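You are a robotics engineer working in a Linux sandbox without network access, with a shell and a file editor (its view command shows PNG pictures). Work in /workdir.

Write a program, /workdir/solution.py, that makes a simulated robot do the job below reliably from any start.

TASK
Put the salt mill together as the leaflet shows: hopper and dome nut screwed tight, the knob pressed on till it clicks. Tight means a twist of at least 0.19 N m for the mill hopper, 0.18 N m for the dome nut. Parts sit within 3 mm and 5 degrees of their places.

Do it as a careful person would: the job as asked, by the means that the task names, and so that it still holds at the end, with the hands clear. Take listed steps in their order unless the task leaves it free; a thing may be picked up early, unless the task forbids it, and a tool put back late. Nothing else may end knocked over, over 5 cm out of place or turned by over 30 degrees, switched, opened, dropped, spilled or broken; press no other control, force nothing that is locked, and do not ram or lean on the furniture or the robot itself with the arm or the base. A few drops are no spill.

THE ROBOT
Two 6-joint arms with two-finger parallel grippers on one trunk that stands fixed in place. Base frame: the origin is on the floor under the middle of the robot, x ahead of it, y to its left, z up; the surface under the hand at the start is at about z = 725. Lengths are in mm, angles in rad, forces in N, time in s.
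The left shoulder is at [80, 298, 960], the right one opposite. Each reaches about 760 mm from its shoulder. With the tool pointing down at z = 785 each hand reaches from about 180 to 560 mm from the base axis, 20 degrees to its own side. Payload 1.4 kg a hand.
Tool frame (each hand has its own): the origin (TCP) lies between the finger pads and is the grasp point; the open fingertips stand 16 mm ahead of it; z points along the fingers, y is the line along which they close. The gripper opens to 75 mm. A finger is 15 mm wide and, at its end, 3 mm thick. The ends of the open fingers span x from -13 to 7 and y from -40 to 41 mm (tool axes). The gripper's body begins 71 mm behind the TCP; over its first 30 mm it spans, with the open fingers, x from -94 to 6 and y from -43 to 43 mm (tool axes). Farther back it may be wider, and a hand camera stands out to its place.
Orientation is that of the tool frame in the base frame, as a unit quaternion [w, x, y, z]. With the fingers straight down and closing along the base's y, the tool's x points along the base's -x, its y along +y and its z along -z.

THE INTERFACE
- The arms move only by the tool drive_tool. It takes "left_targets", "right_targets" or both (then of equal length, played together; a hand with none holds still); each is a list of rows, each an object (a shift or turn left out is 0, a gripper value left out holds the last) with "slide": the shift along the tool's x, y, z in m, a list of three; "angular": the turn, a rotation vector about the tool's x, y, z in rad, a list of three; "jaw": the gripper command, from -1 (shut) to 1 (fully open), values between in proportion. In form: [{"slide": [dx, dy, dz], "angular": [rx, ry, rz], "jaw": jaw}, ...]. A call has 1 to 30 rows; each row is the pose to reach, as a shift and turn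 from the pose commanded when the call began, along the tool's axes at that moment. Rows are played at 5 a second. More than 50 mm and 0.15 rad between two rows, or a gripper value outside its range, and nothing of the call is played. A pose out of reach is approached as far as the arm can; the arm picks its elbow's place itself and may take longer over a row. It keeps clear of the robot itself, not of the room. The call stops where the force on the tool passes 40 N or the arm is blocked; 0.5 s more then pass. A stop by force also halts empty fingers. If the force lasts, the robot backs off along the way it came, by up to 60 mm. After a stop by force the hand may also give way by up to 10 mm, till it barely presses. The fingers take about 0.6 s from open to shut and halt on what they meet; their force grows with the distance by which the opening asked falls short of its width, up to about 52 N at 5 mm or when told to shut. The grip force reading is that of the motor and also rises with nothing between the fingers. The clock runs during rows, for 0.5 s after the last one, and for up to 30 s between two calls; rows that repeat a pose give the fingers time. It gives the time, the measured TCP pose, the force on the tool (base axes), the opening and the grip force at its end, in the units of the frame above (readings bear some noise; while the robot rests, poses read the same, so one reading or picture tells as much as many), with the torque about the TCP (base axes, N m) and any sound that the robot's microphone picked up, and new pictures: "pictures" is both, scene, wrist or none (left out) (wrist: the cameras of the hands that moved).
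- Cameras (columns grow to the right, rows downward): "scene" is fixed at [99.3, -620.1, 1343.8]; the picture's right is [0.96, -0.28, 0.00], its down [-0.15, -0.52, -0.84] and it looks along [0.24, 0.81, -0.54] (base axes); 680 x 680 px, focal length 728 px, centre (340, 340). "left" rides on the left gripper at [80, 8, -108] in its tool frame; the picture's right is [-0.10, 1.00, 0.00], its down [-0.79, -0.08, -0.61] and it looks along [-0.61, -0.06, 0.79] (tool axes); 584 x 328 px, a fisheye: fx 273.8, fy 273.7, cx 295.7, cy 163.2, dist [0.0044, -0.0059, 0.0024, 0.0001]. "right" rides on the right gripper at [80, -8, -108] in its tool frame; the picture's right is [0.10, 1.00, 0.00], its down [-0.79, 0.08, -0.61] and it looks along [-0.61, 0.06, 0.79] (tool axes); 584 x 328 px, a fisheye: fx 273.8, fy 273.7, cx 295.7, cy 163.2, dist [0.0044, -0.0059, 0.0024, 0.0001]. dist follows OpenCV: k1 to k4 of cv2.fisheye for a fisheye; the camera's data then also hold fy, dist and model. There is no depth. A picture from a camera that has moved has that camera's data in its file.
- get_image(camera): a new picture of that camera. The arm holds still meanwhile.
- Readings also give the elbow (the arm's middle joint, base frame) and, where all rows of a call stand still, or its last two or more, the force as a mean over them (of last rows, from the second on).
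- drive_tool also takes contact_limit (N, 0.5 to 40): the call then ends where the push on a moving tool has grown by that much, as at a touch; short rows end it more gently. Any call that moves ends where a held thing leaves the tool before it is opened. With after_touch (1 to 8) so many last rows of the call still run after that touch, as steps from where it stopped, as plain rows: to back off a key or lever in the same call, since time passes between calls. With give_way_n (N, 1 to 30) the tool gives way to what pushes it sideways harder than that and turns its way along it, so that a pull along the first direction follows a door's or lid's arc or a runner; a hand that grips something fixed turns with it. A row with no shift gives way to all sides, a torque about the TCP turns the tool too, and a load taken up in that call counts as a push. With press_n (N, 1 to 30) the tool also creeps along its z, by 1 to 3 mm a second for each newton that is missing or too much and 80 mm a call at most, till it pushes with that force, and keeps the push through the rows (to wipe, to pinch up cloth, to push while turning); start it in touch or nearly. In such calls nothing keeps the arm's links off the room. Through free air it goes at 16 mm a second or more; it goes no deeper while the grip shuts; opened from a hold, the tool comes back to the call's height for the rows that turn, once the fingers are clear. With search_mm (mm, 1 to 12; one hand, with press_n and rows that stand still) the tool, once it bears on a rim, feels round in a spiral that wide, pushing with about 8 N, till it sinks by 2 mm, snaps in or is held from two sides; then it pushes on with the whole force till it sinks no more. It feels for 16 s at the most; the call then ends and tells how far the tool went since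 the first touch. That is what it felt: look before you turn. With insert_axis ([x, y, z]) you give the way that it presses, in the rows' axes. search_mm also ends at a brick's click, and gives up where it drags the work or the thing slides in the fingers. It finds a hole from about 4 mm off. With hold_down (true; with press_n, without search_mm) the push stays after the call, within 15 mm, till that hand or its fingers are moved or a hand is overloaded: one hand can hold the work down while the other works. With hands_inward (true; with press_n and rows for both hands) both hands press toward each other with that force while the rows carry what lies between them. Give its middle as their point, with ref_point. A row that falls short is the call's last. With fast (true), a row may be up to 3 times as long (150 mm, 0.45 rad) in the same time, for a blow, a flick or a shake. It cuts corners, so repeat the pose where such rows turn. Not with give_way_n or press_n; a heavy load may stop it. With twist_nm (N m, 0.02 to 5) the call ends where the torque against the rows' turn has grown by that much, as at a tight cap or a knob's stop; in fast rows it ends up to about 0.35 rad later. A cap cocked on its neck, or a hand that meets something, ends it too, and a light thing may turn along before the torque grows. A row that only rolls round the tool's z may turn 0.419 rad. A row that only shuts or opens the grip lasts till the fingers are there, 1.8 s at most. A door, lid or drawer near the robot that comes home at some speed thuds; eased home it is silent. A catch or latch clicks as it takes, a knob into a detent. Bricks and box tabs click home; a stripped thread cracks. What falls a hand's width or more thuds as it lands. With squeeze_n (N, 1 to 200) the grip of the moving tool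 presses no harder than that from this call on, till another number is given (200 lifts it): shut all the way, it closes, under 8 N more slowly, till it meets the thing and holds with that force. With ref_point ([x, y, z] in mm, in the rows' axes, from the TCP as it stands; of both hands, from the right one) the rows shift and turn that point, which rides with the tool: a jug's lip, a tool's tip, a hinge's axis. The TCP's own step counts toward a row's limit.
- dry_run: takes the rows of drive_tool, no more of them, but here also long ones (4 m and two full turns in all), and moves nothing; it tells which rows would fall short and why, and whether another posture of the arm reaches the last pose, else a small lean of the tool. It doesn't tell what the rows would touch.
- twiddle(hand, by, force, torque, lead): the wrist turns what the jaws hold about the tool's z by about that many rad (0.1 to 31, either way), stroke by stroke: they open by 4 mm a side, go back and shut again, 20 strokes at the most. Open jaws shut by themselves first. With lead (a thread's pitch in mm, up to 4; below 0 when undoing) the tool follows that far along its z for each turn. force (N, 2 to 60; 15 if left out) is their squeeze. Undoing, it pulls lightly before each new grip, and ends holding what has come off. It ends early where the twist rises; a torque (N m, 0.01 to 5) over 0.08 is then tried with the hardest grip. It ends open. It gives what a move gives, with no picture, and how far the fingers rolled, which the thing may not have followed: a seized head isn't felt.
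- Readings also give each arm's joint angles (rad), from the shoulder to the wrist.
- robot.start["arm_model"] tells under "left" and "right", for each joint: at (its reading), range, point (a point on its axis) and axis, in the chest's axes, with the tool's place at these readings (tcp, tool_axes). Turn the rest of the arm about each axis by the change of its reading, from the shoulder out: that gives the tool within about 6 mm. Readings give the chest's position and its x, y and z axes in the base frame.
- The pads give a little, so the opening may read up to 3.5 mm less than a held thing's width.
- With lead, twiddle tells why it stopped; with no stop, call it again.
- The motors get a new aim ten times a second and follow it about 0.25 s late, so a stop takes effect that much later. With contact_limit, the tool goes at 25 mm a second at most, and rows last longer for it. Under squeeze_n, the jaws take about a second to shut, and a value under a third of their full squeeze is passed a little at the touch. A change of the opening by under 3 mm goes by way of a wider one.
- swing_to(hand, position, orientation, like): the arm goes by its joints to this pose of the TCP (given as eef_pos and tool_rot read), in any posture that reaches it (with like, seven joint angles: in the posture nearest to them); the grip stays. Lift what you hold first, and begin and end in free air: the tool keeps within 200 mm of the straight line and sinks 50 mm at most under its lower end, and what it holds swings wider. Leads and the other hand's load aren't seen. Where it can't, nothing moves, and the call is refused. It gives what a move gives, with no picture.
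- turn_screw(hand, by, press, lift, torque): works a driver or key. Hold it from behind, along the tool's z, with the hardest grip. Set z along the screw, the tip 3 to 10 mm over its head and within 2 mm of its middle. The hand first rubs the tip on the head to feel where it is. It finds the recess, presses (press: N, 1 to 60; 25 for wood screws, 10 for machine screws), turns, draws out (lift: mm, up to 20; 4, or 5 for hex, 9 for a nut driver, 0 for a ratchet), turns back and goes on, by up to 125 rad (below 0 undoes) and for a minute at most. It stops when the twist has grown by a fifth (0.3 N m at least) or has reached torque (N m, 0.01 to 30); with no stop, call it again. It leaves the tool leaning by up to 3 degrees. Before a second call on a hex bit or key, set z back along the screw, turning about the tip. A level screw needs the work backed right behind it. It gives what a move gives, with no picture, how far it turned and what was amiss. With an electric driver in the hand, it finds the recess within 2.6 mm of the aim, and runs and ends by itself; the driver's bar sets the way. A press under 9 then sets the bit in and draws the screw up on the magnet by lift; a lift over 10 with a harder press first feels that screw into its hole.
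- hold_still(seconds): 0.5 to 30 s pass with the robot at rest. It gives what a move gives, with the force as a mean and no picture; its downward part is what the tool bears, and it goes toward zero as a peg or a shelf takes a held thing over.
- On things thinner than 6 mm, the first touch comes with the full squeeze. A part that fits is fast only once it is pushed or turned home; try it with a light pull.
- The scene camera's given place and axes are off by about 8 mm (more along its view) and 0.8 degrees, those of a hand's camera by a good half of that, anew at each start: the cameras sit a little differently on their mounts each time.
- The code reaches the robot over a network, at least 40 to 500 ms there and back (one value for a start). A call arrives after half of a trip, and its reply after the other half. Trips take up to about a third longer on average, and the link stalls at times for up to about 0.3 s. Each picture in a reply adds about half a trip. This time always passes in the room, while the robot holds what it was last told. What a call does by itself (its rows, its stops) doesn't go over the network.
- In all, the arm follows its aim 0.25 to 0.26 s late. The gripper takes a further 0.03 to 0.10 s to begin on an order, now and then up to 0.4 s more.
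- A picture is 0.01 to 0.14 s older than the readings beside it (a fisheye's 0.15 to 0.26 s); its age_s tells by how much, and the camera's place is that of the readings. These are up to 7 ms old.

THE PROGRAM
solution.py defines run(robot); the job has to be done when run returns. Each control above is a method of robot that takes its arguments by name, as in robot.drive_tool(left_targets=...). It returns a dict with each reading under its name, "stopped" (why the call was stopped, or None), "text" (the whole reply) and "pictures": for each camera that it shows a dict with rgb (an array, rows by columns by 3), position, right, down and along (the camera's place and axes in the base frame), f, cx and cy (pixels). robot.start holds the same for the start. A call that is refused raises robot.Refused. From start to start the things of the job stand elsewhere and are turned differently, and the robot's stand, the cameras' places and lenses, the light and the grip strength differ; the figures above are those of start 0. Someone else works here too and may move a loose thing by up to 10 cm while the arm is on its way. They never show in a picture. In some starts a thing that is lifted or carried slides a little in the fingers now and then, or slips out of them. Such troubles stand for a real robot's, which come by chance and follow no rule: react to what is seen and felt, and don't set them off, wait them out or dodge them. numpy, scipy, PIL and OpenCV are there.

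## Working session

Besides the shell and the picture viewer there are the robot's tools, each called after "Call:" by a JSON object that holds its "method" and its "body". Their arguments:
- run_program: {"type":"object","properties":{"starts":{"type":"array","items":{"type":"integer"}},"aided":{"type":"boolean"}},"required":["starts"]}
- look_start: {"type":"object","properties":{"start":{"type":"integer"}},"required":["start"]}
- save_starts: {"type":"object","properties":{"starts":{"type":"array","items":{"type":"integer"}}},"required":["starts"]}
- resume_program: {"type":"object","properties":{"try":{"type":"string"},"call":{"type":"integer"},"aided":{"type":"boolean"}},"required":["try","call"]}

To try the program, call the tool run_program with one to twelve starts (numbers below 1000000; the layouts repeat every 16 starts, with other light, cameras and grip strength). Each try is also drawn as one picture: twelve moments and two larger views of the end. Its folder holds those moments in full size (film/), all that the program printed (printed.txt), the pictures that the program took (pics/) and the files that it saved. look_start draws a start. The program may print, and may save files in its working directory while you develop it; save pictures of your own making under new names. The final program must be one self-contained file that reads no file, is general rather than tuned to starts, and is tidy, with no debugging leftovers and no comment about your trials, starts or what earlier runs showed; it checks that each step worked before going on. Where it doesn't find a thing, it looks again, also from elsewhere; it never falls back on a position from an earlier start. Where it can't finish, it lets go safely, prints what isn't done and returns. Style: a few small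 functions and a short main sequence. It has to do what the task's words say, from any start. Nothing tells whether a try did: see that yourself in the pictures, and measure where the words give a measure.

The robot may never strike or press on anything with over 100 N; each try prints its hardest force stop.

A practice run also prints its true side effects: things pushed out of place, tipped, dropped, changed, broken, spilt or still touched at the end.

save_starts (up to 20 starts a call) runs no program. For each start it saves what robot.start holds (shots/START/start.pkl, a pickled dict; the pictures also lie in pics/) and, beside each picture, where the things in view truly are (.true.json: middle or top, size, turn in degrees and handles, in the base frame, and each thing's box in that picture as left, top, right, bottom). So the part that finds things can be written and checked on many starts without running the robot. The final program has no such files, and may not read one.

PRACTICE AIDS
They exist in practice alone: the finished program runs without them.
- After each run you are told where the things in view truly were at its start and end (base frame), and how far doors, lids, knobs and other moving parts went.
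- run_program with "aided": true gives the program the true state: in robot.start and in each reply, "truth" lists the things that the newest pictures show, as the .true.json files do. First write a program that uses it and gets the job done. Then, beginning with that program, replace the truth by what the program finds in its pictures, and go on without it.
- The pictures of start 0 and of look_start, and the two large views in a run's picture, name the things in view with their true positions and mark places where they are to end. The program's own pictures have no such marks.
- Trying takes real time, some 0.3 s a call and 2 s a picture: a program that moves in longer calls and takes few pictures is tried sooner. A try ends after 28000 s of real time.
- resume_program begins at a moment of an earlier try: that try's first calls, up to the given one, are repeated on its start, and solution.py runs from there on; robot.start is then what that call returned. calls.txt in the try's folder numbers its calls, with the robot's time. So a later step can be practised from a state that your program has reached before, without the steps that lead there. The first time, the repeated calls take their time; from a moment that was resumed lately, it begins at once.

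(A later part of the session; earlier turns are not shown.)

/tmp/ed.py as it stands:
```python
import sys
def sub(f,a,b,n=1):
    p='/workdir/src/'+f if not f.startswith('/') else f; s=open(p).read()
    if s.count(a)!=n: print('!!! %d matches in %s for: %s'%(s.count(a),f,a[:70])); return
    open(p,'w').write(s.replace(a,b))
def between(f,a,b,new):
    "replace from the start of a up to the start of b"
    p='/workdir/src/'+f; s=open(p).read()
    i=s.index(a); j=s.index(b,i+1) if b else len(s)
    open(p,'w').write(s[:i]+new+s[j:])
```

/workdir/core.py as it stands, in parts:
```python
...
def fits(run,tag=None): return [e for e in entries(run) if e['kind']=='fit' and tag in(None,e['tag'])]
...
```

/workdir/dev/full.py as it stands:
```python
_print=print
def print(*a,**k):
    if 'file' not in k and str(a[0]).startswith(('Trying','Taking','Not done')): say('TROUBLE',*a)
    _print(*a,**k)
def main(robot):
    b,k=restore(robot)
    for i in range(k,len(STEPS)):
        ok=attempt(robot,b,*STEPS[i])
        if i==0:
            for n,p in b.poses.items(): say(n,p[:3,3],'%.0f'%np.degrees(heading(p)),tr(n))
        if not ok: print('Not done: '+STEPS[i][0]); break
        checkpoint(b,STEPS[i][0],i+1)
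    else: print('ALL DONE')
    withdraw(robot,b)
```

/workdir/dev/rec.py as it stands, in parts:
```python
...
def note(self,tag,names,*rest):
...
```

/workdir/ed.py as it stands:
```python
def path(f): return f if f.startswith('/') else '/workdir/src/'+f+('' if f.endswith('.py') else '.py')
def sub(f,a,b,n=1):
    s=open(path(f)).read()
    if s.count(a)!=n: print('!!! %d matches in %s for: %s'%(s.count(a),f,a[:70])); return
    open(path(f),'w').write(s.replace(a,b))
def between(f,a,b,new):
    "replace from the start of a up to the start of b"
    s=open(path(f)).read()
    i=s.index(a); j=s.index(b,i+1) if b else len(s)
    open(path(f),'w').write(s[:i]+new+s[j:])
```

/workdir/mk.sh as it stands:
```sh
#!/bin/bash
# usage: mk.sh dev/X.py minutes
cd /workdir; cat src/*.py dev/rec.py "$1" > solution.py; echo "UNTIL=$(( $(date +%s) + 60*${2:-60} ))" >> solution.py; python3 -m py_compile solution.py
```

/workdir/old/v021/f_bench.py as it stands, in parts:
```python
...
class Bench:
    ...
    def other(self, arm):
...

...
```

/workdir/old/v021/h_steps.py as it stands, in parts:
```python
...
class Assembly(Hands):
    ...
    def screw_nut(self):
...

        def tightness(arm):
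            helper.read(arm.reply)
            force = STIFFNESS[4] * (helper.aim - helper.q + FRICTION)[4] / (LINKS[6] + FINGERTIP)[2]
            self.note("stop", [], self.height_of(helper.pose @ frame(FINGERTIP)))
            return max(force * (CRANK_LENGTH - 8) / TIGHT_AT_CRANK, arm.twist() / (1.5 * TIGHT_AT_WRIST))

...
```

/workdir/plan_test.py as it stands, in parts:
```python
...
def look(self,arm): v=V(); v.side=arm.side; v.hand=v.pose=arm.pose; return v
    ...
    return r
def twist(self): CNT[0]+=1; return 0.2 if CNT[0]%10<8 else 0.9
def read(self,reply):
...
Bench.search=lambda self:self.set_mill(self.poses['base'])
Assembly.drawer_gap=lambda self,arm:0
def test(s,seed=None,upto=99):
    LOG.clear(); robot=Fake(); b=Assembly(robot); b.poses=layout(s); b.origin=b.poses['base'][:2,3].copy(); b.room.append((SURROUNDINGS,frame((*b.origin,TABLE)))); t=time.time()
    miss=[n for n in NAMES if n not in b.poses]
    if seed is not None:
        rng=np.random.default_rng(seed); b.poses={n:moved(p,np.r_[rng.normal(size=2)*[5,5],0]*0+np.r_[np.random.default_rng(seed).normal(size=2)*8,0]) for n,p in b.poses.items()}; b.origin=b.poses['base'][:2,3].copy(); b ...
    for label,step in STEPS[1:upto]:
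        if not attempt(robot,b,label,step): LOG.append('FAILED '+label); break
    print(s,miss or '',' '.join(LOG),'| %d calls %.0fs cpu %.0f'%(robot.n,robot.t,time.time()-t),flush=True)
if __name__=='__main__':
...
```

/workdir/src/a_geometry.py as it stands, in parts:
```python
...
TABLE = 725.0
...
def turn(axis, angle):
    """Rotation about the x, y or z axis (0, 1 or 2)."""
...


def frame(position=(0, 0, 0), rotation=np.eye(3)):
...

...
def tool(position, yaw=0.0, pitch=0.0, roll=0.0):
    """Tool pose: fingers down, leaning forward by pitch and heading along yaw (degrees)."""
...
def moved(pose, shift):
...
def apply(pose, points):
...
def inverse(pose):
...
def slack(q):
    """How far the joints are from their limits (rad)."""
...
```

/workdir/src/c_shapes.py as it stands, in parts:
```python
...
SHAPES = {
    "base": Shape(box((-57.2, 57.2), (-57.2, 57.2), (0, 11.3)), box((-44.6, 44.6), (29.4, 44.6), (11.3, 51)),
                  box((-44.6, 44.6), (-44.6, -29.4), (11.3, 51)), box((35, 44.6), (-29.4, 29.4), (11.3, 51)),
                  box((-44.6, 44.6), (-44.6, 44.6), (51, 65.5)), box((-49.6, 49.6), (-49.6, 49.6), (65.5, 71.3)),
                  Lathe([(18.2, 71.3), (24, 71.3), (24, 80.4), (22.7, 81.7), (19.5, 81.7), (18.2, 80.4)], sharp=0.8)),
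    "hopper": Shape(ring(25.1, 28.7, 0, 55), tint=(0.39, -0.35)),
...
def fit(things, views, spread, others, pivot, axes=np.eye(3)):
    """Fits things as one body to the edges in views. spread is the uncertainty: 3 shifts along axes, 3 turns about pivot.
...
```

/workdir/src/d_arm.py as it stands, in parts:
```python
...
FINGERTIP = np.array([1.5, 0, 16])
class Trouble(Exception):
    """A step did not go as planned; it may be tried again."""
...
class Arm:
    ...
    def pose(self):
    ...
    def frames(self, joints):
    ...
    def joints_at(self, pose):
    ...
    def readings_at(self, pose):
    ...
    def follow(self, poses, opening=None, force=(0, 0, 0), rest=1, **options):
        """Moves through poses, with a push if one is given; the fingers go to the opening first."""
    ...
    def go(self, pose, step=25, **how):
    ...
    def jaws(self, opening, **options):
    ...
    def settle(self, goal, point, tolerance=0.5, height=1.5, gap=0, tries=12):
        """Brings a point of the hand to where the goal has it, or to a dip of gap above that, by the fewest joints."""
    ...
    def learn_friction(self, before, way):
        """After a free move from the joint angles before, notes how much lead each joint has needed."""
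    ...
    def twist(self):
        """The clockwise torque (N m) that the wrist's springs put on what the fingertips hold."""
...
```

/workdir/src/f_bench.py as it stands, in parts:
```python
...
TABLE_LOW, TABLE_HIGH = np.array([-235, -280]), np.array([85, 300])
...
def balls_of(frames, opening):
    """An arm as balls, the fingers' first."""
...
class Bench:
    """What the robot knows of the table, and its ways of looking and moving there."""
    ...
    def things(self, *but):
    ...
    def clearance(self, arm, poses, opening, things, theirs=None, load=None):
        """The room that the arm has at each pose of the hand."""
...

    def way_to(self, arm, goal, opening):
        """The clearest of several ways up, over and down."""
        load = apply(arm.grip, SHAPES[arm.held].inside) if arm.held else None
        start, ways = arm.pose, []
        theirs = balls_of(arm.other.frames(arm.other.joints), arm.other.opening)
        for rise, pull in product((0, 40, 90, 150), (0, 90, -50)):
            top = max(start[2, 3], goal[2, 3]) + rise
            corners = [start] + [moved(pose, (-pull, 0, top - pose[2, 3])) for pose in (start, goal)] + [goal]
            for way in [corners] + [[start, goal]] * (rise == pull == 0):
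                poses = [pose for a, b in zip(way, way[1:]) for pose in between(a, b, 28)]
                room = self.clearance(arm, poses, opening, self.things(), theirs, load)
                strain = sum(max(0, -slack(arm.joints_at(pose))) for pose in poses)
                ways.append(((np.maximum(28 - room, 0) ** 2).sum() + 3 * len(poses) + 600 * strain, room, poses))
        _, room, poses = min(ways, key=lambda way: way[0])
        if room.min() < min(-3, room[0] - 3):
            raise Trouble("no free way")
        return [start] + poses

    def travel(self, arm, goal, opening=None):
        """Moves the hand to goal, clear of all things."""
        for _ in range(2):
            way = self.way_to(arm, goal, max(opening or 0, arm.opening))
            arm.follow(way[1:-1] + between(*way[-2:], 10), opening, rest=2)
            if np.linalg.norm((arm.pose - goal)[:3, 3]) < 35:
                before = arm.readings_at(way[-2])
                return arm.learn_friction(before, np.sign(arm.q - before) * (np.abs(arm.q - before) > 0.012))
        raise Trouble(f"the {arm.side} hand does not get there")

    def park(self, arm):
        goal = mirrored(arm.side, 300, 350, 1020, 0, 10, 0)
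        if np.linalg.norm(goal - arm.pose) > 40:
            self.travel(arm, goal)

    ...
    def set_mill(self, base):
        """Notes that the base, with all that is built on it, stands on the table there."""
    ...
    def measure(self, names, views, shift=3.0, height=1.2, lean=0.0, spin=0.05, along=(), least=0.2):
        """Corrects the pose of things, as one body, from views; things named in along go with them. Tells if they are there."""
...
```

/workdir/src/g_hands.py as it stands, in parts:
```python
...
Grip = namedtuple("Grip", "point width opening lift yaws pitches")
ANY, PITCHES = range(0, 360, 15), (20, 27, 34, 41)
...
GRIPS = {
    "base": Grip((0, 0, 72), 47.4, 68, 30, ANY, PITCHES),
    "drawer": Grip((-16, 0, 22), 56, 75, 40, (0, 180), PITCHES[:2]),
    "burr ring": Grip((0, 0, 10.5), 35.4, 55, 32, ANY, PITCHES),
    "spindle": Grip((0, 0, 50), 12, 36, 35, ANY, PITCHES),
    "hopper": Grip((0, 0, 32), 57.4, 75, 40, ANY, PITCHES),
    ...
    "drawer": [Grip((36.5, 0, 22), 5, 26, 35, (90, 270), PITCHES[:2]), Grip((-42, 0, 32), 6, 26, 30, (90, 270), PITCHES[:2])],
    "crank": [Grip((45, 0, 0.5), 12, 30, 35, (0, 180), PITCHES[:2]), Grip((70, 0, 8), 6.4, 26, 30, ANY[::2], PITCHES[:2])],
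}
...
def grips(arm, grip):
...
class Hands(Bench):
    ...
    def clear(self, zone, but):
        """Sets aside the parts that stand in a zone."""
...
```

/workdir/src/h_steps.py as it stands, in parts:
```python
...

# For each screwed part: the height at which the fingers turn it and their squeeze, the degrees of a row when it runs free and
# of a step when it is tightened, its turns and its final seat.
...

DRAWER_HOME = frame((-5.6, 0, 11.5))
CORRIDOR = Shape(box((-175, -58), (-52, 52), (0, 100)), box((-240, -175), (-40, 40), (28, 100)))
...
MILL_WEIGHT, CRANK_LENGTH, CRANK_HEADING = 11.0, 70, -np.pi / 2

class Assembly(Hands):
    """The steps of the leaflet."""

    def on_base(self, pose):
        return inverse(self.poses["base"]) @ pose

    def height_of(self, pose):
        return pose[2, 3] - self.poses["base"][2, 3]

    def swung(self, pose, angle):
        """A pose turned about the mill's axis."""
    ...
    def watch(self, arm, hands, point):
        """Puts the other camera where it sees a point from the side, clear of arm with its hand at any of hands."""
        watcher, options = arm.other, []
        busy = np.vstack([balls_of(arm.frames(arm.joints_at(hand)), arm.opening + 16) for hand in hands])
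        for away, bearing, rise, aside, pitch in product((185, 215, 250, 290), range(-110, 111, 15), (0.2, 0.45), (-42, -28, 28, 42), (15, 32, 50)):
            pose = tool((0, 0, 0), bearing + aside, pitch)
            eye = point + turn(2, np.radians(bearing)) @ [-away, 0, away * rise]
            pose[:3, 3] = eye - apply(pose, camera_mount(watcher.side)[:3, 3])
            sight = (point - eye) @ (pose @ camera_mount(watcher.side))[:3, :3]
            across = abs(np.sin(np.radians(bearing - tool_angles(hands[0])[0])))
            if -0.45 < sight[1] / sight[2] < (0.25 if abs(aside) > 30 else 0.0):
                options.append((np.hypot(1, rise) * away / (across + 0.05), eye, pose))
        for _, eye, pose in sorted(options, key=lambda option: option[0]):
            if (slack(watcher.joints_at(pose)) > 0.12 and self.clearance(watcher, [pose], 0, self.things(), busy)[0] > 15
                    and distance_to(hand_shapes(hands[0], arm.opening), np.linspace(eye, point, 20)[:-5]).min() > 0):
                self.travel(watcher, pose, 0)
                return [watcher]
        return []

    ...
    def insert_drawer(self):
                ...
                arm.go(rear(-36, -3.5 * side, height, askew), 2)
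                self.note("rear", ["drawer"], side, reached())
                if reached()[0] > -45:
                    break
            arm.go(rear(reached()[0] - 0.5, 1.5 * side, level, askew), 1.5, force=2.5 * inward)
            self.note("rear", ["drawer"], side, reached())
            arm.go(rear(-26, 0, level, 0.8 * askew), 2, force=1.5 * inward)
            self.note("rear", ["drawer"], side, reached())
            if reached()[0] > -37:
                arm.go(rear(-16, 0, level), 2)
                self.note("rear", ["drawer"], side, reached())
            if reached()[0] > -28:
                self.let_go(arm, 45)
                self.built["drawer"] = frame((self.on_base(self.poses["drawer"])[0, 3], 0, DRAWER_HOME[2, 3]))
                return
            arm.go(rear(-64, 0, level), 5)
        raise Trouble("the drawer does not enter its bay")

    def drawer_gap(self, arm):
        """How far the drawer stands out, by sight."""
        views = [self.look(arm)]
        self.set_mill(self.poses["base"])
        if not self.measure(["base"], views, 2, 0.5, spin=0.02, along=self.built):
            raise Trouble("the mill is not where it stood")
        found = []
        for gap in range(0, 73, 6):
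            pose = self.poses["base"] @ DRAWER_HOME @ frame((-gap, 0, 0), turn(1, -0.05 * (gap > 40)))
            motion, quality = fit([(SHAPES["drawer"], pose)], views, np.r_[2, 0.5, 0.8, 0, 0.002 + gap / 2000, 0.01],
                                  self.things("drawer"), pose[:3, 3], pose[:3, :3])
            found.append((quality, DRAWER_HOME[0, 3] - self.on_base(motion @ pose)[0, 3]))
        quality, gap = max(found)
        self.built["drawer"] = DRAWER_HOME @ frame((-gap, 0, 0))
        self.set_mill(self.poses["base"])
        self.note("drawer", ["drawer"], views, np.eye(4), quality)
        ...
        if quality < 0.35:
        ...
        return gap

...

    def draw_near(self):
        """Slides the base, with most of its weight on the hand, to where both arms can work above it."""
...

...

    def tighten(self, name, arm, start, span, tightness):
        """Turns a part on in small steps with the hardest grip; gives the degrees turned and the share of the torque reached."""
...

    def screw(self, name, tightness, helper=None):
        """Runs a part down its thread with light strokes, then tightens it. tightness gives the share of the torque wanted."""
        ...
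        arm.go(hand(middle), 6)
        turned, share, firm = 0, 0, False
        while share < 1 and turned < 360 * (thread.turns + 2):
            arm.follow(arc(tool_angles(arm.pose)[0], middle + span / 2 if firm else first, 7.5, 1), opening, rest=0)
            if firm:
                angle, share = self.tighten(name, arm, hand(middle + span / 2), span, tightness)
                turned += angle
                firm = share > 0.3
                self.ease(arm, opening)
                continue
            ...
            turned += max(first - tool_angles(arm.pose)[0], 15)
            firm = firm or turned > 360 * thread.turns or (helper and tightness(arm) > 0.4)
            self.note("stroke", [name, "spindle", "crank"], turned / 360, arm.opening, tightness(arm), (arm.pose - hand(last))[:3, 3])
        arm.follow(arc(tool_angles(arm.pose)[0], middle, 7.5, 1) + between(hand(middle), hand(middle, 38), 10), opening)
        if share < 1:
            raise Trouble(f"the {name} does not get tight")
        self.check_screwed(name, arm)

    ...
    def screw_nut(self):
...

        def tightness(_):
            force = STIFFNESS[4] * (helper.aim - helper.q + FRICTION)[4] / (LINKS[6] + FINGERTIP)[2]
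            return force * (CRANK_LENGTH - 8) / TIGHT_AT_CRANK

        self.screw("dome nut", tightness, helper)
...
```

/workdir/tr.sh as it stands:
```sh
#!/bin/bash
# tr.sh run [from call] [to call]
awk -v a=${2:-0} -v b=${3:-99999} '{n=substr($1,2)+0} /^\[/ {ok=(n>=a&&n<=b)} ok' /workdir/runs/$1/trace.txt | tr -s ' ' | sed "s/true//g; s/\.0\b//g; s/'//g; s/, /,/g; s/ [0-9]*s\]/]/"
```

```bash
cd /workdir; cat torq.py; for s in 44 46 50 51 54 55; do echo "== $s"; grep "torque \['dome" runs/024_start$s/trace.txt | awk '{printf "%.2f/%.2f ", $8, $9}' | sed 's/0\././g' | tail -c 900; echo; done; grep "torque \['dome" runs/024_start44/trace.txt | tail -2
```

```text
import re,sys,glob
for d in sorted(glob.glob('runs/'+sys.argv[1])):
    for part in ('hopper','dome nut'):
        L=[l for l in open(d+'/trace.txt') if " torque ['%s'"%part in l]
        out=[]; last=None
        for l in L[-int(sys.argv[2]):]:
            n=int(l[1:].split()[0]); m=re.search(r"\] (\S+) (\S+) true",l[l.index("'base'"):]); y=[round(float(x)) for x in re.findall(r' y(-?[\d.]+)',l)]
            out.append(('| ' if last and n>last+1 else '')+'%.1f/%.2f@%s'%(float(m[1]),float(m[2]),(y[0]-(y[1] if part!='hopper' and len(y)>2 else y[-1]))%360 if y else '?')); last=n
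        print(d[-2:],part[:4],len(L),' '.join(out))
== 44
.44/.20 .60/.24 .66/.23 .70/.23 .70/.22 .70/.27 .80/.28 .80/.29 .80/.34 .70/.35 .70/.36 .80/.32 .80/.36 .80/.34 .80/.32 .80/.33 .70/.41 .70/.37 .80/.45 .80/.48 .80/.47 .80/.45 .80/.48 .80/.44 1.10/.63 
== 46
.33/.09 .33/.06 .33/.08 .33/.05 .33/.10 .33/.10 .33/.08 .33/.06 .33/.09 .33/.08 .33/.12 .33/.10 .33/.09 .33/.08 .33/.08 .33/.10 .33/.10 .33/.06 .33/.10 .33/.09 .33/.08 .33/.15 .33/.13 .33/.09 .33/.10 .31/.06 .31/.12 .31/.13 .31/.09 .31/.07 .31/.12 .31/.09 .31/.11 .31/.10 .31/.13 .31/.12 .31/.06 .31/.10 .31/.14 .31/.12 .31/.09 .31/.13 .31/.09 .31/.13 .31/.12 .31/.13 .31/.12 .31/.10 .31/.13 .31/.16 .31/.12 .31/.07 .31/.11 .31/.08 .31/.09 .31/.13 .31/.08 .31/.12 .31/.15 .31/.09 .31/.10 .31/.14 .31/.11 .31/.12 .31/.10 .31/.13 .31/.12 .31/.11 .31/.09 .31/.03 .31/.15 .31/.12 .31/.13 .31/.10 .31/.14 .30/.15 .30/.14 .30/.07 .30/.11 .28/.12 .28/.12 .48/.17 .63/.22 .70/.28 .70/.29 .70/.30 .70/.29 .70/.26 .70/.35 .70/.36 .70/.38 .80/.44 .80/.44 .70/.42 .70/.41 .90/.53 .90/.45 .90/.53 .90/.52 .90/.53 1.00/.57 .90/.44 .66/.27 .70/.40 .80/.44 .90/.51 .45/.17 .64/.22 .80/.47 .80/.47 1.00/.59 
== 50
11 .33/.10 .33/.08 .33/.11 .33/.13 .33/.09 .32/.16 .32/.15 .32/.11 .33/.07 .33/.09 .33/.12 .33/.12 .33/.15 .33/.15 .32/.13 .32/.14 .30/.11 .30/.11 .30/.10 .30/.08 .30/.08 .30/.14 .30/.12 .30/.08 .30/.06 .30/.10 .30/.10 .30/.13 .30/.12 .30/.07 .30/.14 .30/.08 .30/.10 .30/.11 .30/.11 .30/.12 .30/.06 .30/.08 .30/.08 .31/.11 .31/.14 .34/.13 .40/.11 .44/.20 .54/.18 .58/.19 .64/.22 .65/.18 .64/.15 .69/.23 .80/.25 .80/.27 .43/.08 .40/.04 .40/.06 .40/.08 .39/.10 .38/.13 .44/.19 .51/.23 .61/.26 .69/.27 .80/.36 .80/.33 .34/.04 .34/.09 .35/.06 .34/.08 .33/.05 .33/.06 .33/.08 .34/.10 .33/.08 .33/.10 .34/.07 .35/.18 .35/.14 .36/.19 .35/.17 .36/.21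 .40/.15 .42/.13 .47/.17 .51/.25 .56/.25 .58/.23 .61/.23 .66/.26 .70/.27 .54/.19 .64/.26 .68/.26 .70/.26 .80/.24 .80/.21 .80/.30 .80/.19 .80/.30 .80/.29 .80/.29 .80/.32 .80/.32 .80/.35 .80/.36 .80/.41 .80/.39 .80/.41 .80/.41 .80/.42 .80/.47 .80/.45 1.00/.58 
== 51
.50/.18 .67/.23 .70/.24 .80/.23 .80/.24 .90/.31 .90/.30 .90/.31 .90/.31 .90/.32 .90/.33 .90/.37 .90/.37 .90/.33 .90/.35 .90/.34 .90/.39 .90/.42 .90/.41 .90/.36 .90/.51 .90/.46 .90/.43 .90/.50 .90/.54 .54/.19 .70/.20 .90/.26 .90/.45 .80/.33 .80/.19 .80/.35 1.00/.57 
== 54
.43/.21 .47/.22 .49/.21 .53/.23 .56/.21 .61/.25 .64/.25 .70/.21 .80/.22 .80/.25 .80/.30 .80/.30 .80/.26 .80/.32 .80/.26 .80/.32 .80/.34 .80/.36 .80/.34 .80/.38 .80/.38 .80/.38 .80/.38 .80/.35 .80/.44 .49/.16 .63/.22 .80/.29 .80/.37 .80/.40 .80/.41 .90/.51 1.20/.68 
== 55
.42/.19 .45/.24 .52/.24 .54/.21 .59/.24 .59/.31 .62/.28 .70/.27 .70/.28 .80/.33 .80/.30 .80/.32 .90/.31 .90/.32 .90/.35 .90/.35 .90/.41 .90/.37 .90/.33 .90/.38 .90/.38 .90/.44 .90/.47 1.00/.44 1.00/.43 .52/.20 .65/.24 .80/.28 .80/.42 1.00/.57 
[624 1468s]    torque ['dome nut', 'spindle', 'base'] 0.8 0.438 true([465.0, 24.0] y13.0 t1 z895.0) true([464.0, 24.0] y79.0 t1 z787.0) true([462.0, 24.0] y-86.0 t0 z725.0)
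[625 1470s]    torque ['dome nut', 'spindle', 'base'] 1.1 0.629 true([466.0, 24.0] y10.0 t1 z895.0) true([464.0, 24.0] y77.0 t1 z787.0) true([462.0, 24.0] y-86.0 t0 z725.0)
```

```bash
cd /workdir; mkdir -p old/v024; cp src/*.py old/v024/; cat > e1.py <<'EOF'
from ed import *
# screwing
between('h_steps','# For each screwed part','DRAWER_HOME =','''# For each screwed part: the height at which the fingers turn it and their light squeeze, the degrees of a row when it runs free
# and of a step when it is tightened, its turns, the share of the torque at which it bears, and its final seat.
Thread = namedtuple("Thread", "height squeeze row step turns snug further seat")
THREADS = {"hopper": Thread(114, 8, 6, 2, 2.3, 0.3, 18, 72), "dome nut": Thread(177, 13, 7.5, 4, 6.7, 0.45, 150, 171)}
TIGHT_AT_WRIST, TIGHT_AT_CRANK = 0.4, 0.25

''')
sub('h_steps','''its turns, the share of the torque at which it bears, and its final seat.''','''its turns, the share of the torque at which it bears, the degrees that make it tight
# when it turns with nearly the full torque, and its final seat.''')
sub('h_steps','''class Assembly(Hands):''','''def is_tight(thread, shares):
    """Tells from the shares of the torque, step by step, if a part is tight."""
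    return max(shares) >= 1 or thread.step * sum(share > 0.78 for share in shares) >= thread.further


class Assembly(Hands):''')
between('h_steps','    def tighten(','    def screw(','''    def tighten(self, name, arm, start, span, tightness, shares):
        """Turns a part on in small steps with the hardest grip, and adds the share of the torque at each to shares."""
        arm.settle(start, FINGERTIP, 1.2, 2, tries=6)
        arm.jaws(0, squeeze_n=200)
        hand, thread, angle = arm.pose, THREADS[name], 0
        holds = grips(arm, GRIPS[name]) and (hand - start)[2, 3] > -4
        while holds and angle < span and not is_tight(thread, shares) and (angle < 6 * thread.step or shares[-1] > thread.snug):
            angle += thread.step
            arm.follow([self.swung(hand, np.radians(part - angle)) for part in (thread.step / 2, 0)], rest=0)
            shares.append(tightness(arm))
            self.note("torque", [name, "spindle", "base"], shares[-1], arm.twist())
        return angle

''')
sub('h_steps','''        turned, share, firm = 0, 0, False
        while share < 1 and turned''','''        turned, shares, firm = 0, [0], False
        while not is_tight(thread, shares) and turned''')
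sub('h_steps','''                angle, share = self.tighten(name, arm, hand(middle + span / 2), span, tightness)
                turned += angle
                firm = share > 0.3
''','''                angle = self.tighten(name, arm, hand(middle + span / 2), span, tightness, shares)
                turned, firm = turned + max(angle, 15), not angle or shares[-1] > thread.snug
''')
sub('h_steps','(helper and tightness(arm) > 0.4)','(helper and tightness(arm) > thread.snug)')
sub('h_steps','''        if share < 1:
            raise Trouble(f"the {name} does not get tight")''','''        if not is_tight(thread, shares):
            raise Trouble(f"the {name} does not get tight")''')
sub('h_steps','''        def tightness(_):
''','''        def tightness(arm):
''')
sub('h_steps','''            return force * (CRANK_LENGTH - 8) / TIGHT_AT_CRANK
''','''            return force * (CRANK_LENGTH - 8) / TIGHT_AT_CRANK + 1.4 * max(0, arm.twist() - TIGHT_AT_WRIST)
''')
# watch
sub('h_steps','''                self.travel(watcher, pose, 0)
                return [watcher]
''','''                if self.way_to(watcher, pose, watcher.opening):
                    self.travel(watcher, pose, 0)
                    return [watcher]
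''')
between('f_bench','    def way_to(','    def park(','''    def way_to(self, arm, goal, opening):
        """The clearest of several ways up, over and down, or None. A load is best kept low and away from the table's edge."""
        load = apply(arm.grip, SHAPES[arm.held].inside) if arm.held else None
        start, ways = arm.pose, []
        theirs = balls_of(arm.other.frames(arm.other.joints), arm.other.opening)
        for rise, pull in product((0, 20, 45, 90, 150), (0, 90, -50)):
            top = max(start[2, 3], goal[2, 3]) + rise
            corners = [start] + [moved(pose, (-pull, 0, top - pose[2, 3])) for pose in (start, goal)] + [goal]
            for way in [corners] + [[start, goal]] * (rise == pull == 0):
                poses = [pose for a, b in zip(way, way[1:]) for pose in between(a, b, 28)]
                room = self.clearance(arm, poses, opening, self.things(), theirs, load)
                cost = (np.maximum(28 - room, 0) ** 2 + 3).sum() + 600 * sum(max(0, -slack(arm.joints_at(pose))) for pose in poses)
                if arm.held:
                    feet = (np.array(poses) @ arm.grip)[:, :3, 3]
                    cost += (feet[:, 2] - TABLE).sum() / 4 + (np.maximum(self.origin + TABLE_LOW + 60 - feet[:, :2], 0) ** 2).sum() / 8
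                if room.min() >= min(-3, room[0] - 3):
                    ways.append((cost, [start] + poses))
        return min(ways, key=lambda way: way[0], default=(0, None))[1]

    def travel(self, arm, goal, opening=None):
        """Moves the hand to goal, clear of all things."""
        for _ in range(2):
            way = self.way_to(arm, goal, max(opening or 0, arm.opening))
            if not way:
                raise Trouble("there is no free way")
            arm.follow(way[1:-1] + between(*way[-2:], 10), opening, rest=2)
            if np.linalg.norm((arm.pose - goal)[:3, 3]) < 35:
                before = arm.readings_at(way[-2])
                return arm.learn_friction(before, np.sign(arm.q - before) * (np.abs(arm.q - before) > 0.012))
        raise Trouble(f"the {arm.side} hand does not get there")

''')
# drawer
sub('h_steps','''            if reached()[0] > -37:
                arm.go(rear(-16, 0, level), 2)
                self.note("rear", ["drawer"], side, reached())
            if reached()[0] > -28:
''','''            for height in (level, level + 2):
                if -37 < reached()[0] < -24:
                    arm.go(rear(-16, 0, height), 2)
                    self.note("rear", ["drawer"], side, reached())
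            if reached()[0] > -29:
''')
EOF
python3 e1.py; grep -n "reached()\[0\]" src/h_steps.py; grep -h "rear" runs/024_*/trace.txt | awk '{print $1, $6, $7}' | tr -d '[,' | awk '{printf "%s:%s ", $1, $3}'; echo
```

```text
125:                if reached()[0] > -45:
127:            arm.go(rear(reached()[0] - 0.5, 1.5 * side, level, askew), 1.5, force=2.5 * inward)
132:                if -37 < reached()[0] < -24:
135:            if reached()[0] > -29:
93:1.8 94:1.2 95:-1.0 96:0.2 97:-0.0 95:4.0 96:5.5 97:-0.7 98:0.9 99:1.5 79:2.9 80:3.3 81:-2.2 82:0.2 83:-0.4 95:2.7 96:4.4 97:-1.4 98:-0.1 99:-0.3 87:1.8 88:5.3 89:-1.1 90:1.2 91:2.1 97:-3.1 98:-1.4 99:1.8 100:0.5 101:1.3 97:2.8 98:3.0 99:-1.3 100:1.0 101:-0.4 78:2.7 79:3.3 80:-3.4 81:-0.9 82:-0.9 65:1.7 66:3.9 67:-2.3 68:0.5 69:-0.1 93:1.8 94:2.2 95:-0.9 96:0.5 97:0.3 152:3.7 153:3.7 154:-1.8 155:-0.6 156:-0.9 78:3.1 79:1.7 80:-0.2 81:0.8 82:1.7 
```

```bash
cd /workdir; cat > e2.py <<'EOF'
from ed import *
sub('h_steps','if reached()[0] > -29:','if reached()[0] > -30:')
between('h_steps','    def drawer_gap(','    def draw_near(','''    def drawer_gaps(self, arm):
        """How far the drawer stands out, by sight: the likeliest gap, and the least one that also fits."""
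        views = [self.look(arm)]
        self.set_mill(self.poses["base"])
        if not self.measure(["base"], views, 2, 0.5, spin=0.02, along=self.built):
            raise Trouble("the mill is not where it stood")
        found = []
        for gap in range(0, 73, 6):
            pose = self.poses["base"] @ DRAWER_HOME @ frame((-gap, 0, 0), turn(1, -0.05 * (gap > 40)))
            motion, quality = fit([(SHAPES["drawer"], pose)], views, np.r_[2, 0.5, 0.8, 0, 0.002 + gap / 2000, 0.01],
                                  self.things("drawer"), pose[:3, 3], pose[:3, :3])
            found.append((quality, DRAWER_HOME[0, 3] - self.on_base(motion @ pose)[0, 3]))
        best, likeliest = max(found)
        self.built["drawer"] = DRAWER_HOME @ frame((-likeliest, 0, 0))
        self.set_mill(self.poses["base"])
        self.note("drawer", ["drawer"], views, np.eye(4), best)
        self.note("gap", ["drawer"], np.round(sorted(found)[-4:], 2) / [1, 100])
        if best < 0.35:
            raise Trouble("the drawer is not seen in its bay")
        return likeliest, min(gap for quality, gap in found if quality > best - 0.12)

    def shut_drawer(self):
        """Pushes the drawer with a fingertip on either side of its knob, till it is felt and seen to be home."""
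        behind = lambda gap, up=0: (self.poses["base"] @ DRAWER_HOME @ tool((-48 - gap, 0, 20 + up), 0, 48 - 0.28 * max(gap, 0) - up / 4)
                                    @ frame(-FINGERTIP))
        gap, felt_home = DRAWER_HOME[0, 3] - self.built["drawer"][0, 3], self.built["drawer"] is DRAWER_HOME
        arm = max(self.arms.values(), key=lambda arm: slack(arm.joints_at(behind(0))))
        self.park(arm.other)
        for _ in range(4):
            self.travel(arm, behind(gap + 15, 42), 44)
            gap, least = self.drawer_gaps(arm)
            if felt_home and least < 4.5:
                self.built["drawer"] = DRAWER_HOME
                return self.set_mill(self.poses["base"])
            arm.go(behind(gap + 12), 10)
            arm.go(behind(5), 5)
            arm.go(behind(-3), 2, force=self.poses["base"][:3, 0] * 1.5)
            stalled = (inverse(self.poses["base"]) @ (arm.pose - behind(0)) @ np.r_[FINGERTIP, 1])[:3]
            gap = max(0, -5.5 - stalled[0])
            felt_home = gap < 4 and np.abs(stalled).max() < 14
            self.note("pushed", ["drawer"], stalled)
            self.built["drawer"] = DRAWER_HOME @ frame((-gap, 0, 0))
            self.set_mill(self.poses["base"])
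            arm.go(behind(gap + 16), 6)
        raise Trouble("the drawer does not go home")

''')
sub('g_hands',''', Grip((70, 0, 8), 6.4, 26, 30, ANY[::2], PITCHES[:2])],''','],')
s=open('plan_test.py').read().replace("Assembly.drawer_gap=lambda self,arm:0","""Assembly.drawer_gaps=lambda self,arm:(0,0)
_way=Bench.way_to; CARRY=[]
def way(self,arm,*a):
    w=_way(self,arm,*a)
    if w and arm.held:
        f=(np.array(w)@arm.grip)[:,:3,3]; CARRY.append('%s z%.0f e%.0f'%(arm.held[:4],f[:,2].max()-TABLE,f[:,0].min()-self.origin[0]+232))
    return w
Bench.way_to=way""").replace("    print(s,miss or","    if os.environ.get('CARRY'): print('    ',', '.join(CARRY))\n    CARRY.clear(); print(s,miss or")
open('plan_test.py','w').write(s)
EOF
python3 e2.py; (CARRY=1 timeout 550 ./py plan_test.py "range(0,8)" > /tmp/p1.txt 2>&1 &) ; CARRY=1 timeout 550 ./py plan_test.py "range(8,16)" > /tmp/p2.txt 2>&1; sleep 5; cat /tmp/p1.txt /tmp/p2.txt
```

```text
Trying to screw the dome nut tight: the dome nut does not get tight
Trying to screw the dome nut tight: the dome nut does not get tight
Trying to screw the dome nut tight: the dome nut does not get tight
Trying to screw the dome nut tight: the dome nut does not get tight
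     dome z25 e77, draw z95 e73, cran z25 e173, dome z45 e53, burr z122 e161, spin z112 e168, hopp z203 e85, lid z223 e195, coll z223 e49, cran z203 e178, dome z203 e54
0  ASIDE dome:l0 draw:l3 ASIDE cran:r1 ASIDE dome:l0 base:r0 burr:l0 spin:l0 hopp:l0 arc140 lid:r0 coll:l0 cran:l3 dome:l0 arc140 arc140 arc140 arc140 FAILED screw the dome nut tight | 788 calls 2002s cpu 46
Trying to screw the dome nut tight: the dome nut does not get tight
Trying to screw the dome nut tight: the dome nut does not get tight
Trying to screw the dome nut tight: the dome nut does not get tight
Trying to screw the dome nut tight: the dome nut does not get tight
     knob z25 e106, draw z25 e119, draw z95 e119, burr z45 e59, lid z115 e46, burr z122 e140, spin z112 e140, hopp z203 e55, lid z223 e140, coll z203 e140, cran z25 e167, cran z223 e140, dome z203 e38
1  ASIDE knob:r0 ASIDE draw:l2 draw:r1 ASIDE burr:l2 ASIDE lid:r0 base:r0 burr:l0 spin:l0 hopp:l1 arc140 lid:r0 coll:r1 ASIDE cran:r1 cran:r2 dome:l0 arc140 arc140 arc140 arc140 FAILED screw the dome nut tight | 809 calls 2041s cpu 49
Trying to screw the dome nut tight: the dome nut does not get tight
Trying to screw the dome nut tight: the dome nut does not get tight
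Trying to screw the dome nut tight: the dome nut does not get tight
Trying to screw the dome nut tight: the dome nut does not get tight
     hopp z70 e31, draw z50 e96, coll z45 e73, burr z122 e92, spin z112 e92, hopp z203 e65, lid z203 e92, coll z223 e77, cran z223 e92, dome z223 e92
2  ASIDE hopp:l0 draw:l1 ASIDE coll:r0 base:l2 burr:l0 spin:l0 hopp:l0 arc140 lid:r1 coll:r0 cran:r1 dome:l0 arc140 arc140 arc140 arc140 FAILED screw the dome nut tight | 769 calls 1933s cpu 41
Trying to screw the dome nut tight: the dome nut does not get tight
Trying to screw the dome nut tight: the dome nut does not get tight
Trying to screw the dome nut tight: the dome nut does not get tight
Trying to screw the dome nut tight: the dome nut does not get tight
     draw z50 e122, burr z122 e100, spin z112 e174, hopp z203 e87, lid z223 e96, coll z203 e100, cran z223 e127, dome z203 e36
3  draw:l4 base:l0 burr:l0 spin:l0 hopp:l0 arc140 lid:l0 coll:r1 cran:r1 dome:l0 arc140 arc140 arc140 arc140 FAILED screw the dome nut tight | 747 calls 1877s cpu 43
Trying to screw the dome nut tight: the dome nut does not get tight
Trying to screw the dome nut tight: the dome nut does not get tight
Trying to screw the dome nut tight: the dome nut does not get tight
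Trying to screw the dome nut tight: the dome nut does not get tight
     lid z25 e77, coll z115 e98, draw z50 e105, cran z115 e61, knob z45 e65, lid z25 e53, burr z122 e192, spin z112 e192, hopp z203 e143, lid z223 e53, coll z223 e192, cran z203 e61, dome z223 e52
4  ASIDE lid:r0 ASIDE coll:l1 draw:l1 ASIDE cran:l2 ASIDE knob:l0 ASIDE lid:r0 base:l0 burr:l1 spin:l0 hopp:l3 arc140 lid:l0 coll:l0 cran:l0 dome:l0 arc140 arc140 arc140 arc140 FAILED screw the dome nut tight | 799 calls 2019s cpu 47
Trying to screw the dome nut tight: the dome nut does not get tight
Trying to screw the dome nut tight: the dome nut does not get tight
Trying to screw the dome nut tight: the dome nut does not get tight
Trying to screw the dome nut tight: the dome nut does not get tight
     draw z25 e66, draw z50 e88, knob z45 e117, burr z147 e101, spin z112 e138, hopp z203 e49, lid z223 e191, coll z203 e105, cran z223 e154, dome z203 e68
5  ASIDE draw:l1 draw:r1 ASIDE knob:r0 base:l0 burr:l1 spin:l0 hopp:l3 arc140 lid:r0 coll:r1 cran:r1 dome:l0 arc140 arc140 arc140 arc140 FAILED screw the dome nut tight | 772 calls 1949s cpu 46
Trying to screw the dome nut tight: the dome nut does not get tight
Trying to screw the dome nut tight: the dome nut does not get tight
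Trying to screw the dome nut tight: the dome nut does not get tight
Trying to screw the dome nut tight: the dome nut does not get tight
     hopp z25 e101, cran z70 e69, draw z25 e95, draw z50 e95, burr z45 e59, burr z122 e92, spin z112 e92, hopp z203 e92, lid z223 e92, coll z223 e54, cran z203 e92, dome z223 e92
6  ASIDE hopp:r0 ASIDE cran:l0 ASIDE draw:l2 draw:r1 ASIDE burr:l4 base:l2 burr:l0 spin:l0 hopp:r0 arc140 lid:r0 coll:r0 cran:l0 dome:r0 arc140 arc140 arc140 arc140 FAILED screw the dome nut tight | 793 calls 2006s cpu 45
Trying to screw the dome nut tight: the dome nut does not get tight
Trying to screw the dome nut tight: the dome nut does not get tight
Trying to screw the dome nut tight: the dome nut does not get tight
Trying to screw the dome nut tight: the dome nut does not get tight
     cran z115 e73, draw z50 e97, burr z122 e190, spin z112 e190, hopp z203 e117, lid z203 e80, coll z203 e41, cran z223 e190, dome z203 e28
7  ASIDE cran:r0 draw:l1 base:l0 burr:l0 spin:l0 hopp:l2 arc140 lid:l1 coll:l0 cran:r1 dome:l0 arc140 arc140 arc140 arc140 FAILED screw the dome nut tight | 759 calls 1917s cpu 40
Trying to screw the dome nut tight: the dome nut does not get tight
Trying to screw the dome nut tight: the dome nut does not get tight
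Trying to screw the dome nut tight: the dome nut does not get tight
Trying to screw the dome nut tight: the dome nut does not get tight
     knob z70 e94, draw z50 e86, burr z25 e65, burr z122 e65, spin z111 e191, hopp z203 e65, lid z203 e27, coll z223 e144, cran z223 e68, dome z203 e101
8  ASIDE knob:l0 draw:l1 ASIDE burr:l3 base:l0 burr:l0 spin:l0 hopp:l2 arc140 lid:l0 coll:r0 cran:r1 dome:r1 arc140 arc140 arc140 arc140 FAILED screw the dome nut tight | 769 calls 1925s cpu 42
Trying to screw the dome nut tight: the dome nut does not get tight
Trying to screw the dome nut tight: the dome nut does not get tight
Trying to screw the dome nut tight: the dome nut does not get tight
Trying to screw the dome nut tight: the dome nut does not get tight
     draw z25 e86, draw z95 e90, lid z115 e77, dome z25 e65, burr z122 e178, spin z112 e178, hopp z203 e155, lid z203 e77, coll z223 e88, cran z203 e88, dome z223 e65
9  ASIDE draw:r1 draw:l1 ASIDE lid:l0 ASIDE dome:l0 base:l0 burr:l1 spin:l0 hopp:l0 arc140 lid:l0 coll:r8 cran:l1 dome:l0 arc140 arc140 arc140 arc140 FAILED screw the dome nut tight | 784 calls 1992s cpu 50
Trying to screw the dome nut tight: the dome nut does not get tight
Trying to screw the dome nut tight: the dome nut does not get tight
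Trying to screw the dome nut tight: the dome nut does not get tight
Trying to screw the dome nut tight: the dome nut does not get tight
     draw z25 e71, draw z50 e89, lid z70 e125, coll z45 e150, burr z122 e192, spin z112 e192, hopp z203 e103, lid z223 e125, coll z203 e102, cran z203 e126, dome z223 e73
10  ASIDE draw:l1 draw:r1 ASIDE lid:l0 ASIDE coll:r0 base:l0 burr:l0 spin:l1 hopp:l2 arc140 lid:l0 coll:r0 cran:r3 dome:l0 arc140 arc140 arc140 arc140 FAILED screw the dome nut tight | 781 calls 1970s cpu 38
Trying to screw the dome nut tight: the dome nut does not get tight
Trying to screw the dome nut tight: the dome nut does not get tight
Trying to screw the dome nut tight: the dome nut does not get tight
Trying to screw the dome nut tight: the dome nut does not get tight
     knob z70 e89, draw z95 e123, burr z70 e149, burr z122 e149, spin z112 e194, hopp z203 e30, lid z203 e104, coll z203 e194, cran z223 e115, dome z203 e63
11  ASIDE knob:l0 draw:l1 ASIDE burr:l2 base:l0 burr:r0 spin:l0 hopp:l0 arc140 lid:r0 coll:r2 cran:r1 dome:l0 arc140 arc140 arc140 arc140 FAILED screw the dome nut tight | 779 calls 1977s cpu 53
Trying to screw the dome nut tight: the dome nut does not get tight
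Trying to screw the dome nut tight: the dome nut does not get tight
Trying to screw the dome nut tight: the dome nut does not get tight
Trying to screw the dome nut tight: the dome nut does not get tight
     hopp z45 e54, knob z45 e72, draw z95 e117, burr z122 e140, spin z112 e140, hopp z203 e140, lid z203 e79, coll z223 e81, cran z223 e140, dome z203 e140
12  ASIDE hopp:r0 ASIDE knob:l0 draw:l1 base:l0 burr:l3 spin:l0 hopp:r0 arc140 lid:r0 coll:r0 cran:r2 dome:r3 arc140 arc140 arc140 arc140 FAILED screw the dome nut tight | 775 calls 1951s cpu 45
Trying to screw the dome nut tight: the dome nut does not get tight
Trying to screw the dome nut tight: the dome nut does not get tight
Trying to screw the dome nut tight: the dome nut does not get tight
Trying to screw the dome nut tight: the dome nut does not get tight
     lid z70 e102, draw z25 e62, draw z95 e83, cran z45 e37, burr z122 e195, spin z112 e180, hopp z203 e128, lid z223 e195, coll z203 e36, cran z223 e38, dome z223 e69
13  ASIDE lid:r0 ASIDE draw:r2 draw:r2 ASIDE cran:l7 base:r0 burr:l1 spin:l0 hopp:l3 arc140 lid:r0 coll:r0 cran:l0 dome:l0 arc140 arc140 arc140 arc140 FAILED screw the dome nut tight | 795 calls 2001s cpu 45
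Trying to screw the dome nut tight: the dome nut does not get tight
Trying to screw the dome nut tight: the dome nut does not get tight
Trying to screw the dome nut tight: the dome nut does not get tight
Trying to screw the dome nut tight: the dome nut does not get tight
     knob z115 e114, draw z95 e106, burr z122 e141, spin z112 e141, hopp z203 e113, lid z223 e141, coll z203 e51, cran z223 e90, dome z223 e68
14  ASIDE knob:l0 draw:l1 base:l0 burr:l1 spin:l0 hopp:l3 arc140 lid:r1 coll:r0 cran:r1 dome:l0 arc140 arc140 arc140 arc140 FAILED screw the dome nut tight | 761 calls 1918s cpu 46
Trying to screw the dome nut tight: the dome nut does not get tight
Trying to screw the dome nut tight: the dome nut does not get tight
Trying to screw the dome nut tight: the dome nut does not get tight
Trying to screw the dome nut tight: the dome nut does not get tight
     cran z70 e127, draw z25 e89, draw z95 e96, burr z122 e195, spin z112 e182, hopp z203 e80, lid z223 e188, coll z203 e71, cran z70 e115, cran z223 e195, dome z203 e77
15  ASIDE cran:r2 ASIDE draw:r2 draw:l1 base:r0 burr:l5 spin:l0 hopp:l0 arc140 lid:r0 coll:r0 ASIDE cran:r4 cran:r1 dome:l0 arc140 arc140 arc140 arc140 FAILED screw the dome nut tight | 777 calls 1996s cpu 50
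```

```bash
cd /workdir; sed -i 's/return 0.2 if CNT\[0\]%10<8 else 0.9/return 0.2 if CNT[0]%10<8 else 1.2/' plan_test.py; (timeout 200 ./py plan_test.py "[0,13]" > /tmp/p1.txt 2>&1 &) ; cat ledges.py; python3 ledges.py '024_*' | cut -c1-250; for s in 44 45 46 47 48 49 50 51 52 54 55; do echo "== $s $(grep "offer \['hopper" runs/024_start$s/trace.txt | tr -s ' ' | cut -c1-110)"; ./tr.sh 024_start$s | grep -E "(over|dipped) \[hopper" | sed 's/(.*//' | awk '{ if ($2=="over") printf "%s->", $6; else printf "%s  ", $4 }' | cut -c1-600; echo; done; sleep 60; cat /tmp/p1.txt
```

```text
import re,glob,sys,itertools
for run in sorted(glob.glob('runs/'+sys.argv[1])):
    L=[re.search(r"over \['(.*?)'\] (\S+)",l) for l in open(run+'/trace.txt')]
    L=[m.groups() for m in L if m]
    if L: print(run[-2:],' '.join('%s%s:%d'%(k[0][:4],k[1][:3],len(list(g))) for k,g in itertools.groupby(L)))
44 burr82:1 spin82:3 hopp82.:1 lid183:1 lid171:1 lid150:5 lid127:1 coll183:1 coll171:1 cran183:1 cran171:1 dome182:1 knob177:1
45 burr82:2 spin82:1 hopp82.:4 lid183:1 lid171:1 lid150:1 lid127:1 coll183:1 coll171:1 cran183:1 cran171:1 dome182:1 knob177:1
46 burr82:1 spin82:1 hopp82.:6 lid183:1 lid171:1 lid150:1 lid127:1 coll183:1 coll171:1 cran183:1 cran171:1 dome182:1 knob177:2
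47 burr82:1 spin82:1 hopp82.:1 lid183:1 lid171:1 lid150:1 lid127:1 coll183:1 coll171:1 cran183:1 cran171:1 dome182:4 knob177:1
48 burr82:1 spin82:1 hopp82.:3 lid183:1 lid171:1 lid150:1 lid127:1 coll183:1 coll171:1 cran183:1 cran171:2 dome182:1 knob177:1
49 burr82:1 spin82:1 hopp82.:11 lid183:1 lid171:1 lid150:3 lid127:3 coll183:1 coll171:1 cran183:1 cran171:1 dome182:1 knob177:1
50 burr82:1 spin82:1 hopp82.:2 lid183:1 lid171:1 lid150:2 lid127:1 coll183:1 coll171:1 cran183:1 cran171:1 dome182:1 knob177:4
51 burr82:1 spin82:1 hopp82.:2 lid183:1 lid171:1 lid150:1 lid127:1 coll183:1 coll171:1 cran183:1 cran171:10 dome182:1 knob177:1
52 burr82:1 spin82:1 hopp82.:1 lid183:1 lid171:2 lid150:1 lid127:1 coll183:1 coll171:1 cran183:2 cran171:14 dome182:1 knob177:1
54 burr82:1 spin82:2 hopp82.:1 lid183:1 lid171:1 lid150:1 lid127:1 coll183:2 coll171:1 cran183:1 cran171:1 dome182:1 knob177:1
55 burr82:1 spin82:3 hopp82.:3 lid183:1 lid171:1 lid150:3 lid127:1 coll183:2 coll171:2 cran183:1 cran171:2 dome182:3 knob177:1
== 44 [268 624s] offer ['hopper'] [[33.1, 25.1, -0.1], [-92.1, 50.1, -0.4]] 1 true([454.0, 20.0] y-180.0 t2 z916.0)
[1.2,1,4.3]->[0.1,0.3,-6.4]  

== 45 [335 731s] offer ['hopper'] [[-43.4, 26.1, 0.0], [68.2, 49.6, 0.1]] -1 true([402.0, 38.0] y118.0 t1 z927.0)
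[1.1,-0.8,5.2]->[-0.9,0.7,-1.8]  [0.5,-0.7,3.1]->[-0.9,-0.1,-1.6]  [0.9,-0.8,4.2]->[-0.7,0.4,-1.6]  [2,-1.8,4.4]->[1.1,-0.6,-5.1]  

== 46 [225 481s] offer ['hopper'] [[-27.2, 32.4, -0.2], [43.1, 32.3, 0.2]] -1 true([452.0, 38.0] y75.0 t1 z921.0)
[1,-0.7,4.1]->[-0.6,0.1,-1]  [0.5,-0.7,3.1]->[-0.5,0,-0.9]  [1,-0.4,3.8]->[-0.1,0.4,-1]  [1.4,-1.2,4.1]->[-1.6,0.8,-2.4]  [1.2,-0.4,5.1]->[-0.9,1,-2.4]  [0.7,-1.2,3.5]->[0.9,-1.2,-5.4]  

== 47 [222 534s] offer ['hopper'] [[-47.0, 18.7, -0.7], [67.8, 49.4, -0.1]] -1 true([401.0, 12.0] y101.0 t1 z925.0)
[0.9,-0.7,3.6]->[0.7,-0.3,-4.9]  

== 48 [251 575s] offer ['hopper'] [[43.5, 19.3, -0.5], [-91.8, 50.0, -0.1]] 1 true([405.0, 18.0] y96.0 t1 z925.0)
[1,1.1,4.8]->[-1.2,-1.1,-3.3]  [0.6,0.6,4]->[-0.8,-0.8,-1.3]  [1.1,1,3.1]->[-0.1,-0.2,-3.3]  

== 49 [260 601s] offer ['hopper'] [[-34.6, 32.5, -0.0], [43.0, 32.4, 0.4]] -1 true([439.0, 26.0] y-142.0 t1 z921.0)
[1.2,-1,4.6]->[-0.1,-0.1,-1.3]  [1.5,-1.2,5.2]->[-0.3,0.2,-1.5]  [1.5,-1.3,5.5]->[-0.3,0.1,-1.3]  [1.8,-1.2,3.4]->[0.5,-0.2,-1.2]  [0.4,-0.1,4.7]->[-1.2,1.1,-0.8]  [1.2,-1.9,5.3]->[0.1,-1,-0.9]  [0.7,0,4.9]->[-0.7,1.5,-0.9]  [0.2,-1.3,4.3]->[-0.6,0.3,-1]  [1.6,-0.5,4.7]->[0.9,0.6,-1.1]  [0.8,-2,3.9]->[-0.1,-1.3,-0]  [0.9,0.5,4.8]->[-0.2,1,-3.8]  

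== 50 [246 531s] offer ['hopper'] [[47.9, 25.5, -0.7], [-77.0, 31.6, 0.2]] 1 true([453.0, 0.0] y156.0 t1 z923.0)
[1.5,1,5.4]->[-0.5,-0.6,-3.3]  [0.7,0.4,3.5]->[0.7,0.4,-5.8]  

== 51 [347 796s] offer ['hopper'] [[-28.4, 19.2, -0.1], [82.7, 50.0, 0.1]] -1 true([455.0, 32.0] y-8.0 t1 z924.0)
[1.2,-1,4.7]->[-1,0.7,-1]  [0.9,-0.6,3.4]->[0.4,-0.2,-5.1]  

== 52 [269 628s] offer ['hopper'] [[-30.6, 33.0, -0.5], [42.9, 32.2, 0.0]] -1 true([449.0, 15.0] y-130.0 t1 z924.0)
[0.6,-0.6,3.5]->[-0.1,0.2,-1.3]  

== 54 [314 668s] offer ['hopper'] [[-34.7, 27.4, 0.2], [12.8, 32.0, -0.0]] -1 true([470.0, 21.0] y-42.0 t0 z926.0)
[0.9,-0.8,4]->[0,-0.7,-3.7]  

== 55 [246 497s] offer ['hopper'] [[-41.6, 18.6, 0.5], [82.6, 49.9, 0.1]] -1 true([443.0, 18.0] y-162.0 t1 z920.0)
[1.4,-1,4.3]->[0.595,-0.377,0.214]  [1,-1.1,3.9]->[0.3,-1.3,0.1]  [0.7,-1,4.2]->[-0.5,0.3,-4]  

0  ASIDE dome:l0 draw:l3 ASIDE cran:r1 ASIDE dome:l0 base:r0 burr:l0 spin:l0 hopp:l0 arc140 lid:r0 coll:l0 cran:l3 dome:l0 arc140 knob:r2 | 267 calls 701s cpu 32
```

```bash
cd /workdir; cat /tmp/p1.txt; ./mk.sh dev/full.py 110; tail -2 solution.py; ./py mock.py /workdir/runs/023_start30/ck_51 "print(1)" | tail -3
```

```text
0  ASIDE dome:l0 draw:l3 ASIDE cran:r1 ASIDE dome:l0 base:r0 burr:l0 spin:l0 hopp:l0 arc140 lid:r0 coll:l0 cran:l3 dome:l0 arc140 knob:r2 | 267 calls 701s cpu 32
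13  ASIDE lid:r0 ASIDE draw:r2 draw:r2 ASIDE cran:l7 base:r0 burr:l1 spin:l0 hopp:l3 arc140 lid:r0 coll:r0 cran:l0 dome:l0 arc140 knob:l1 | 266 calls 701s cpu 30
    withdraw(robot,b)
UNTIL=1797925490
AttributeError: 'Fake' object has no attribute 'get_image'

[247 632s] END real 16 cpu 16
```

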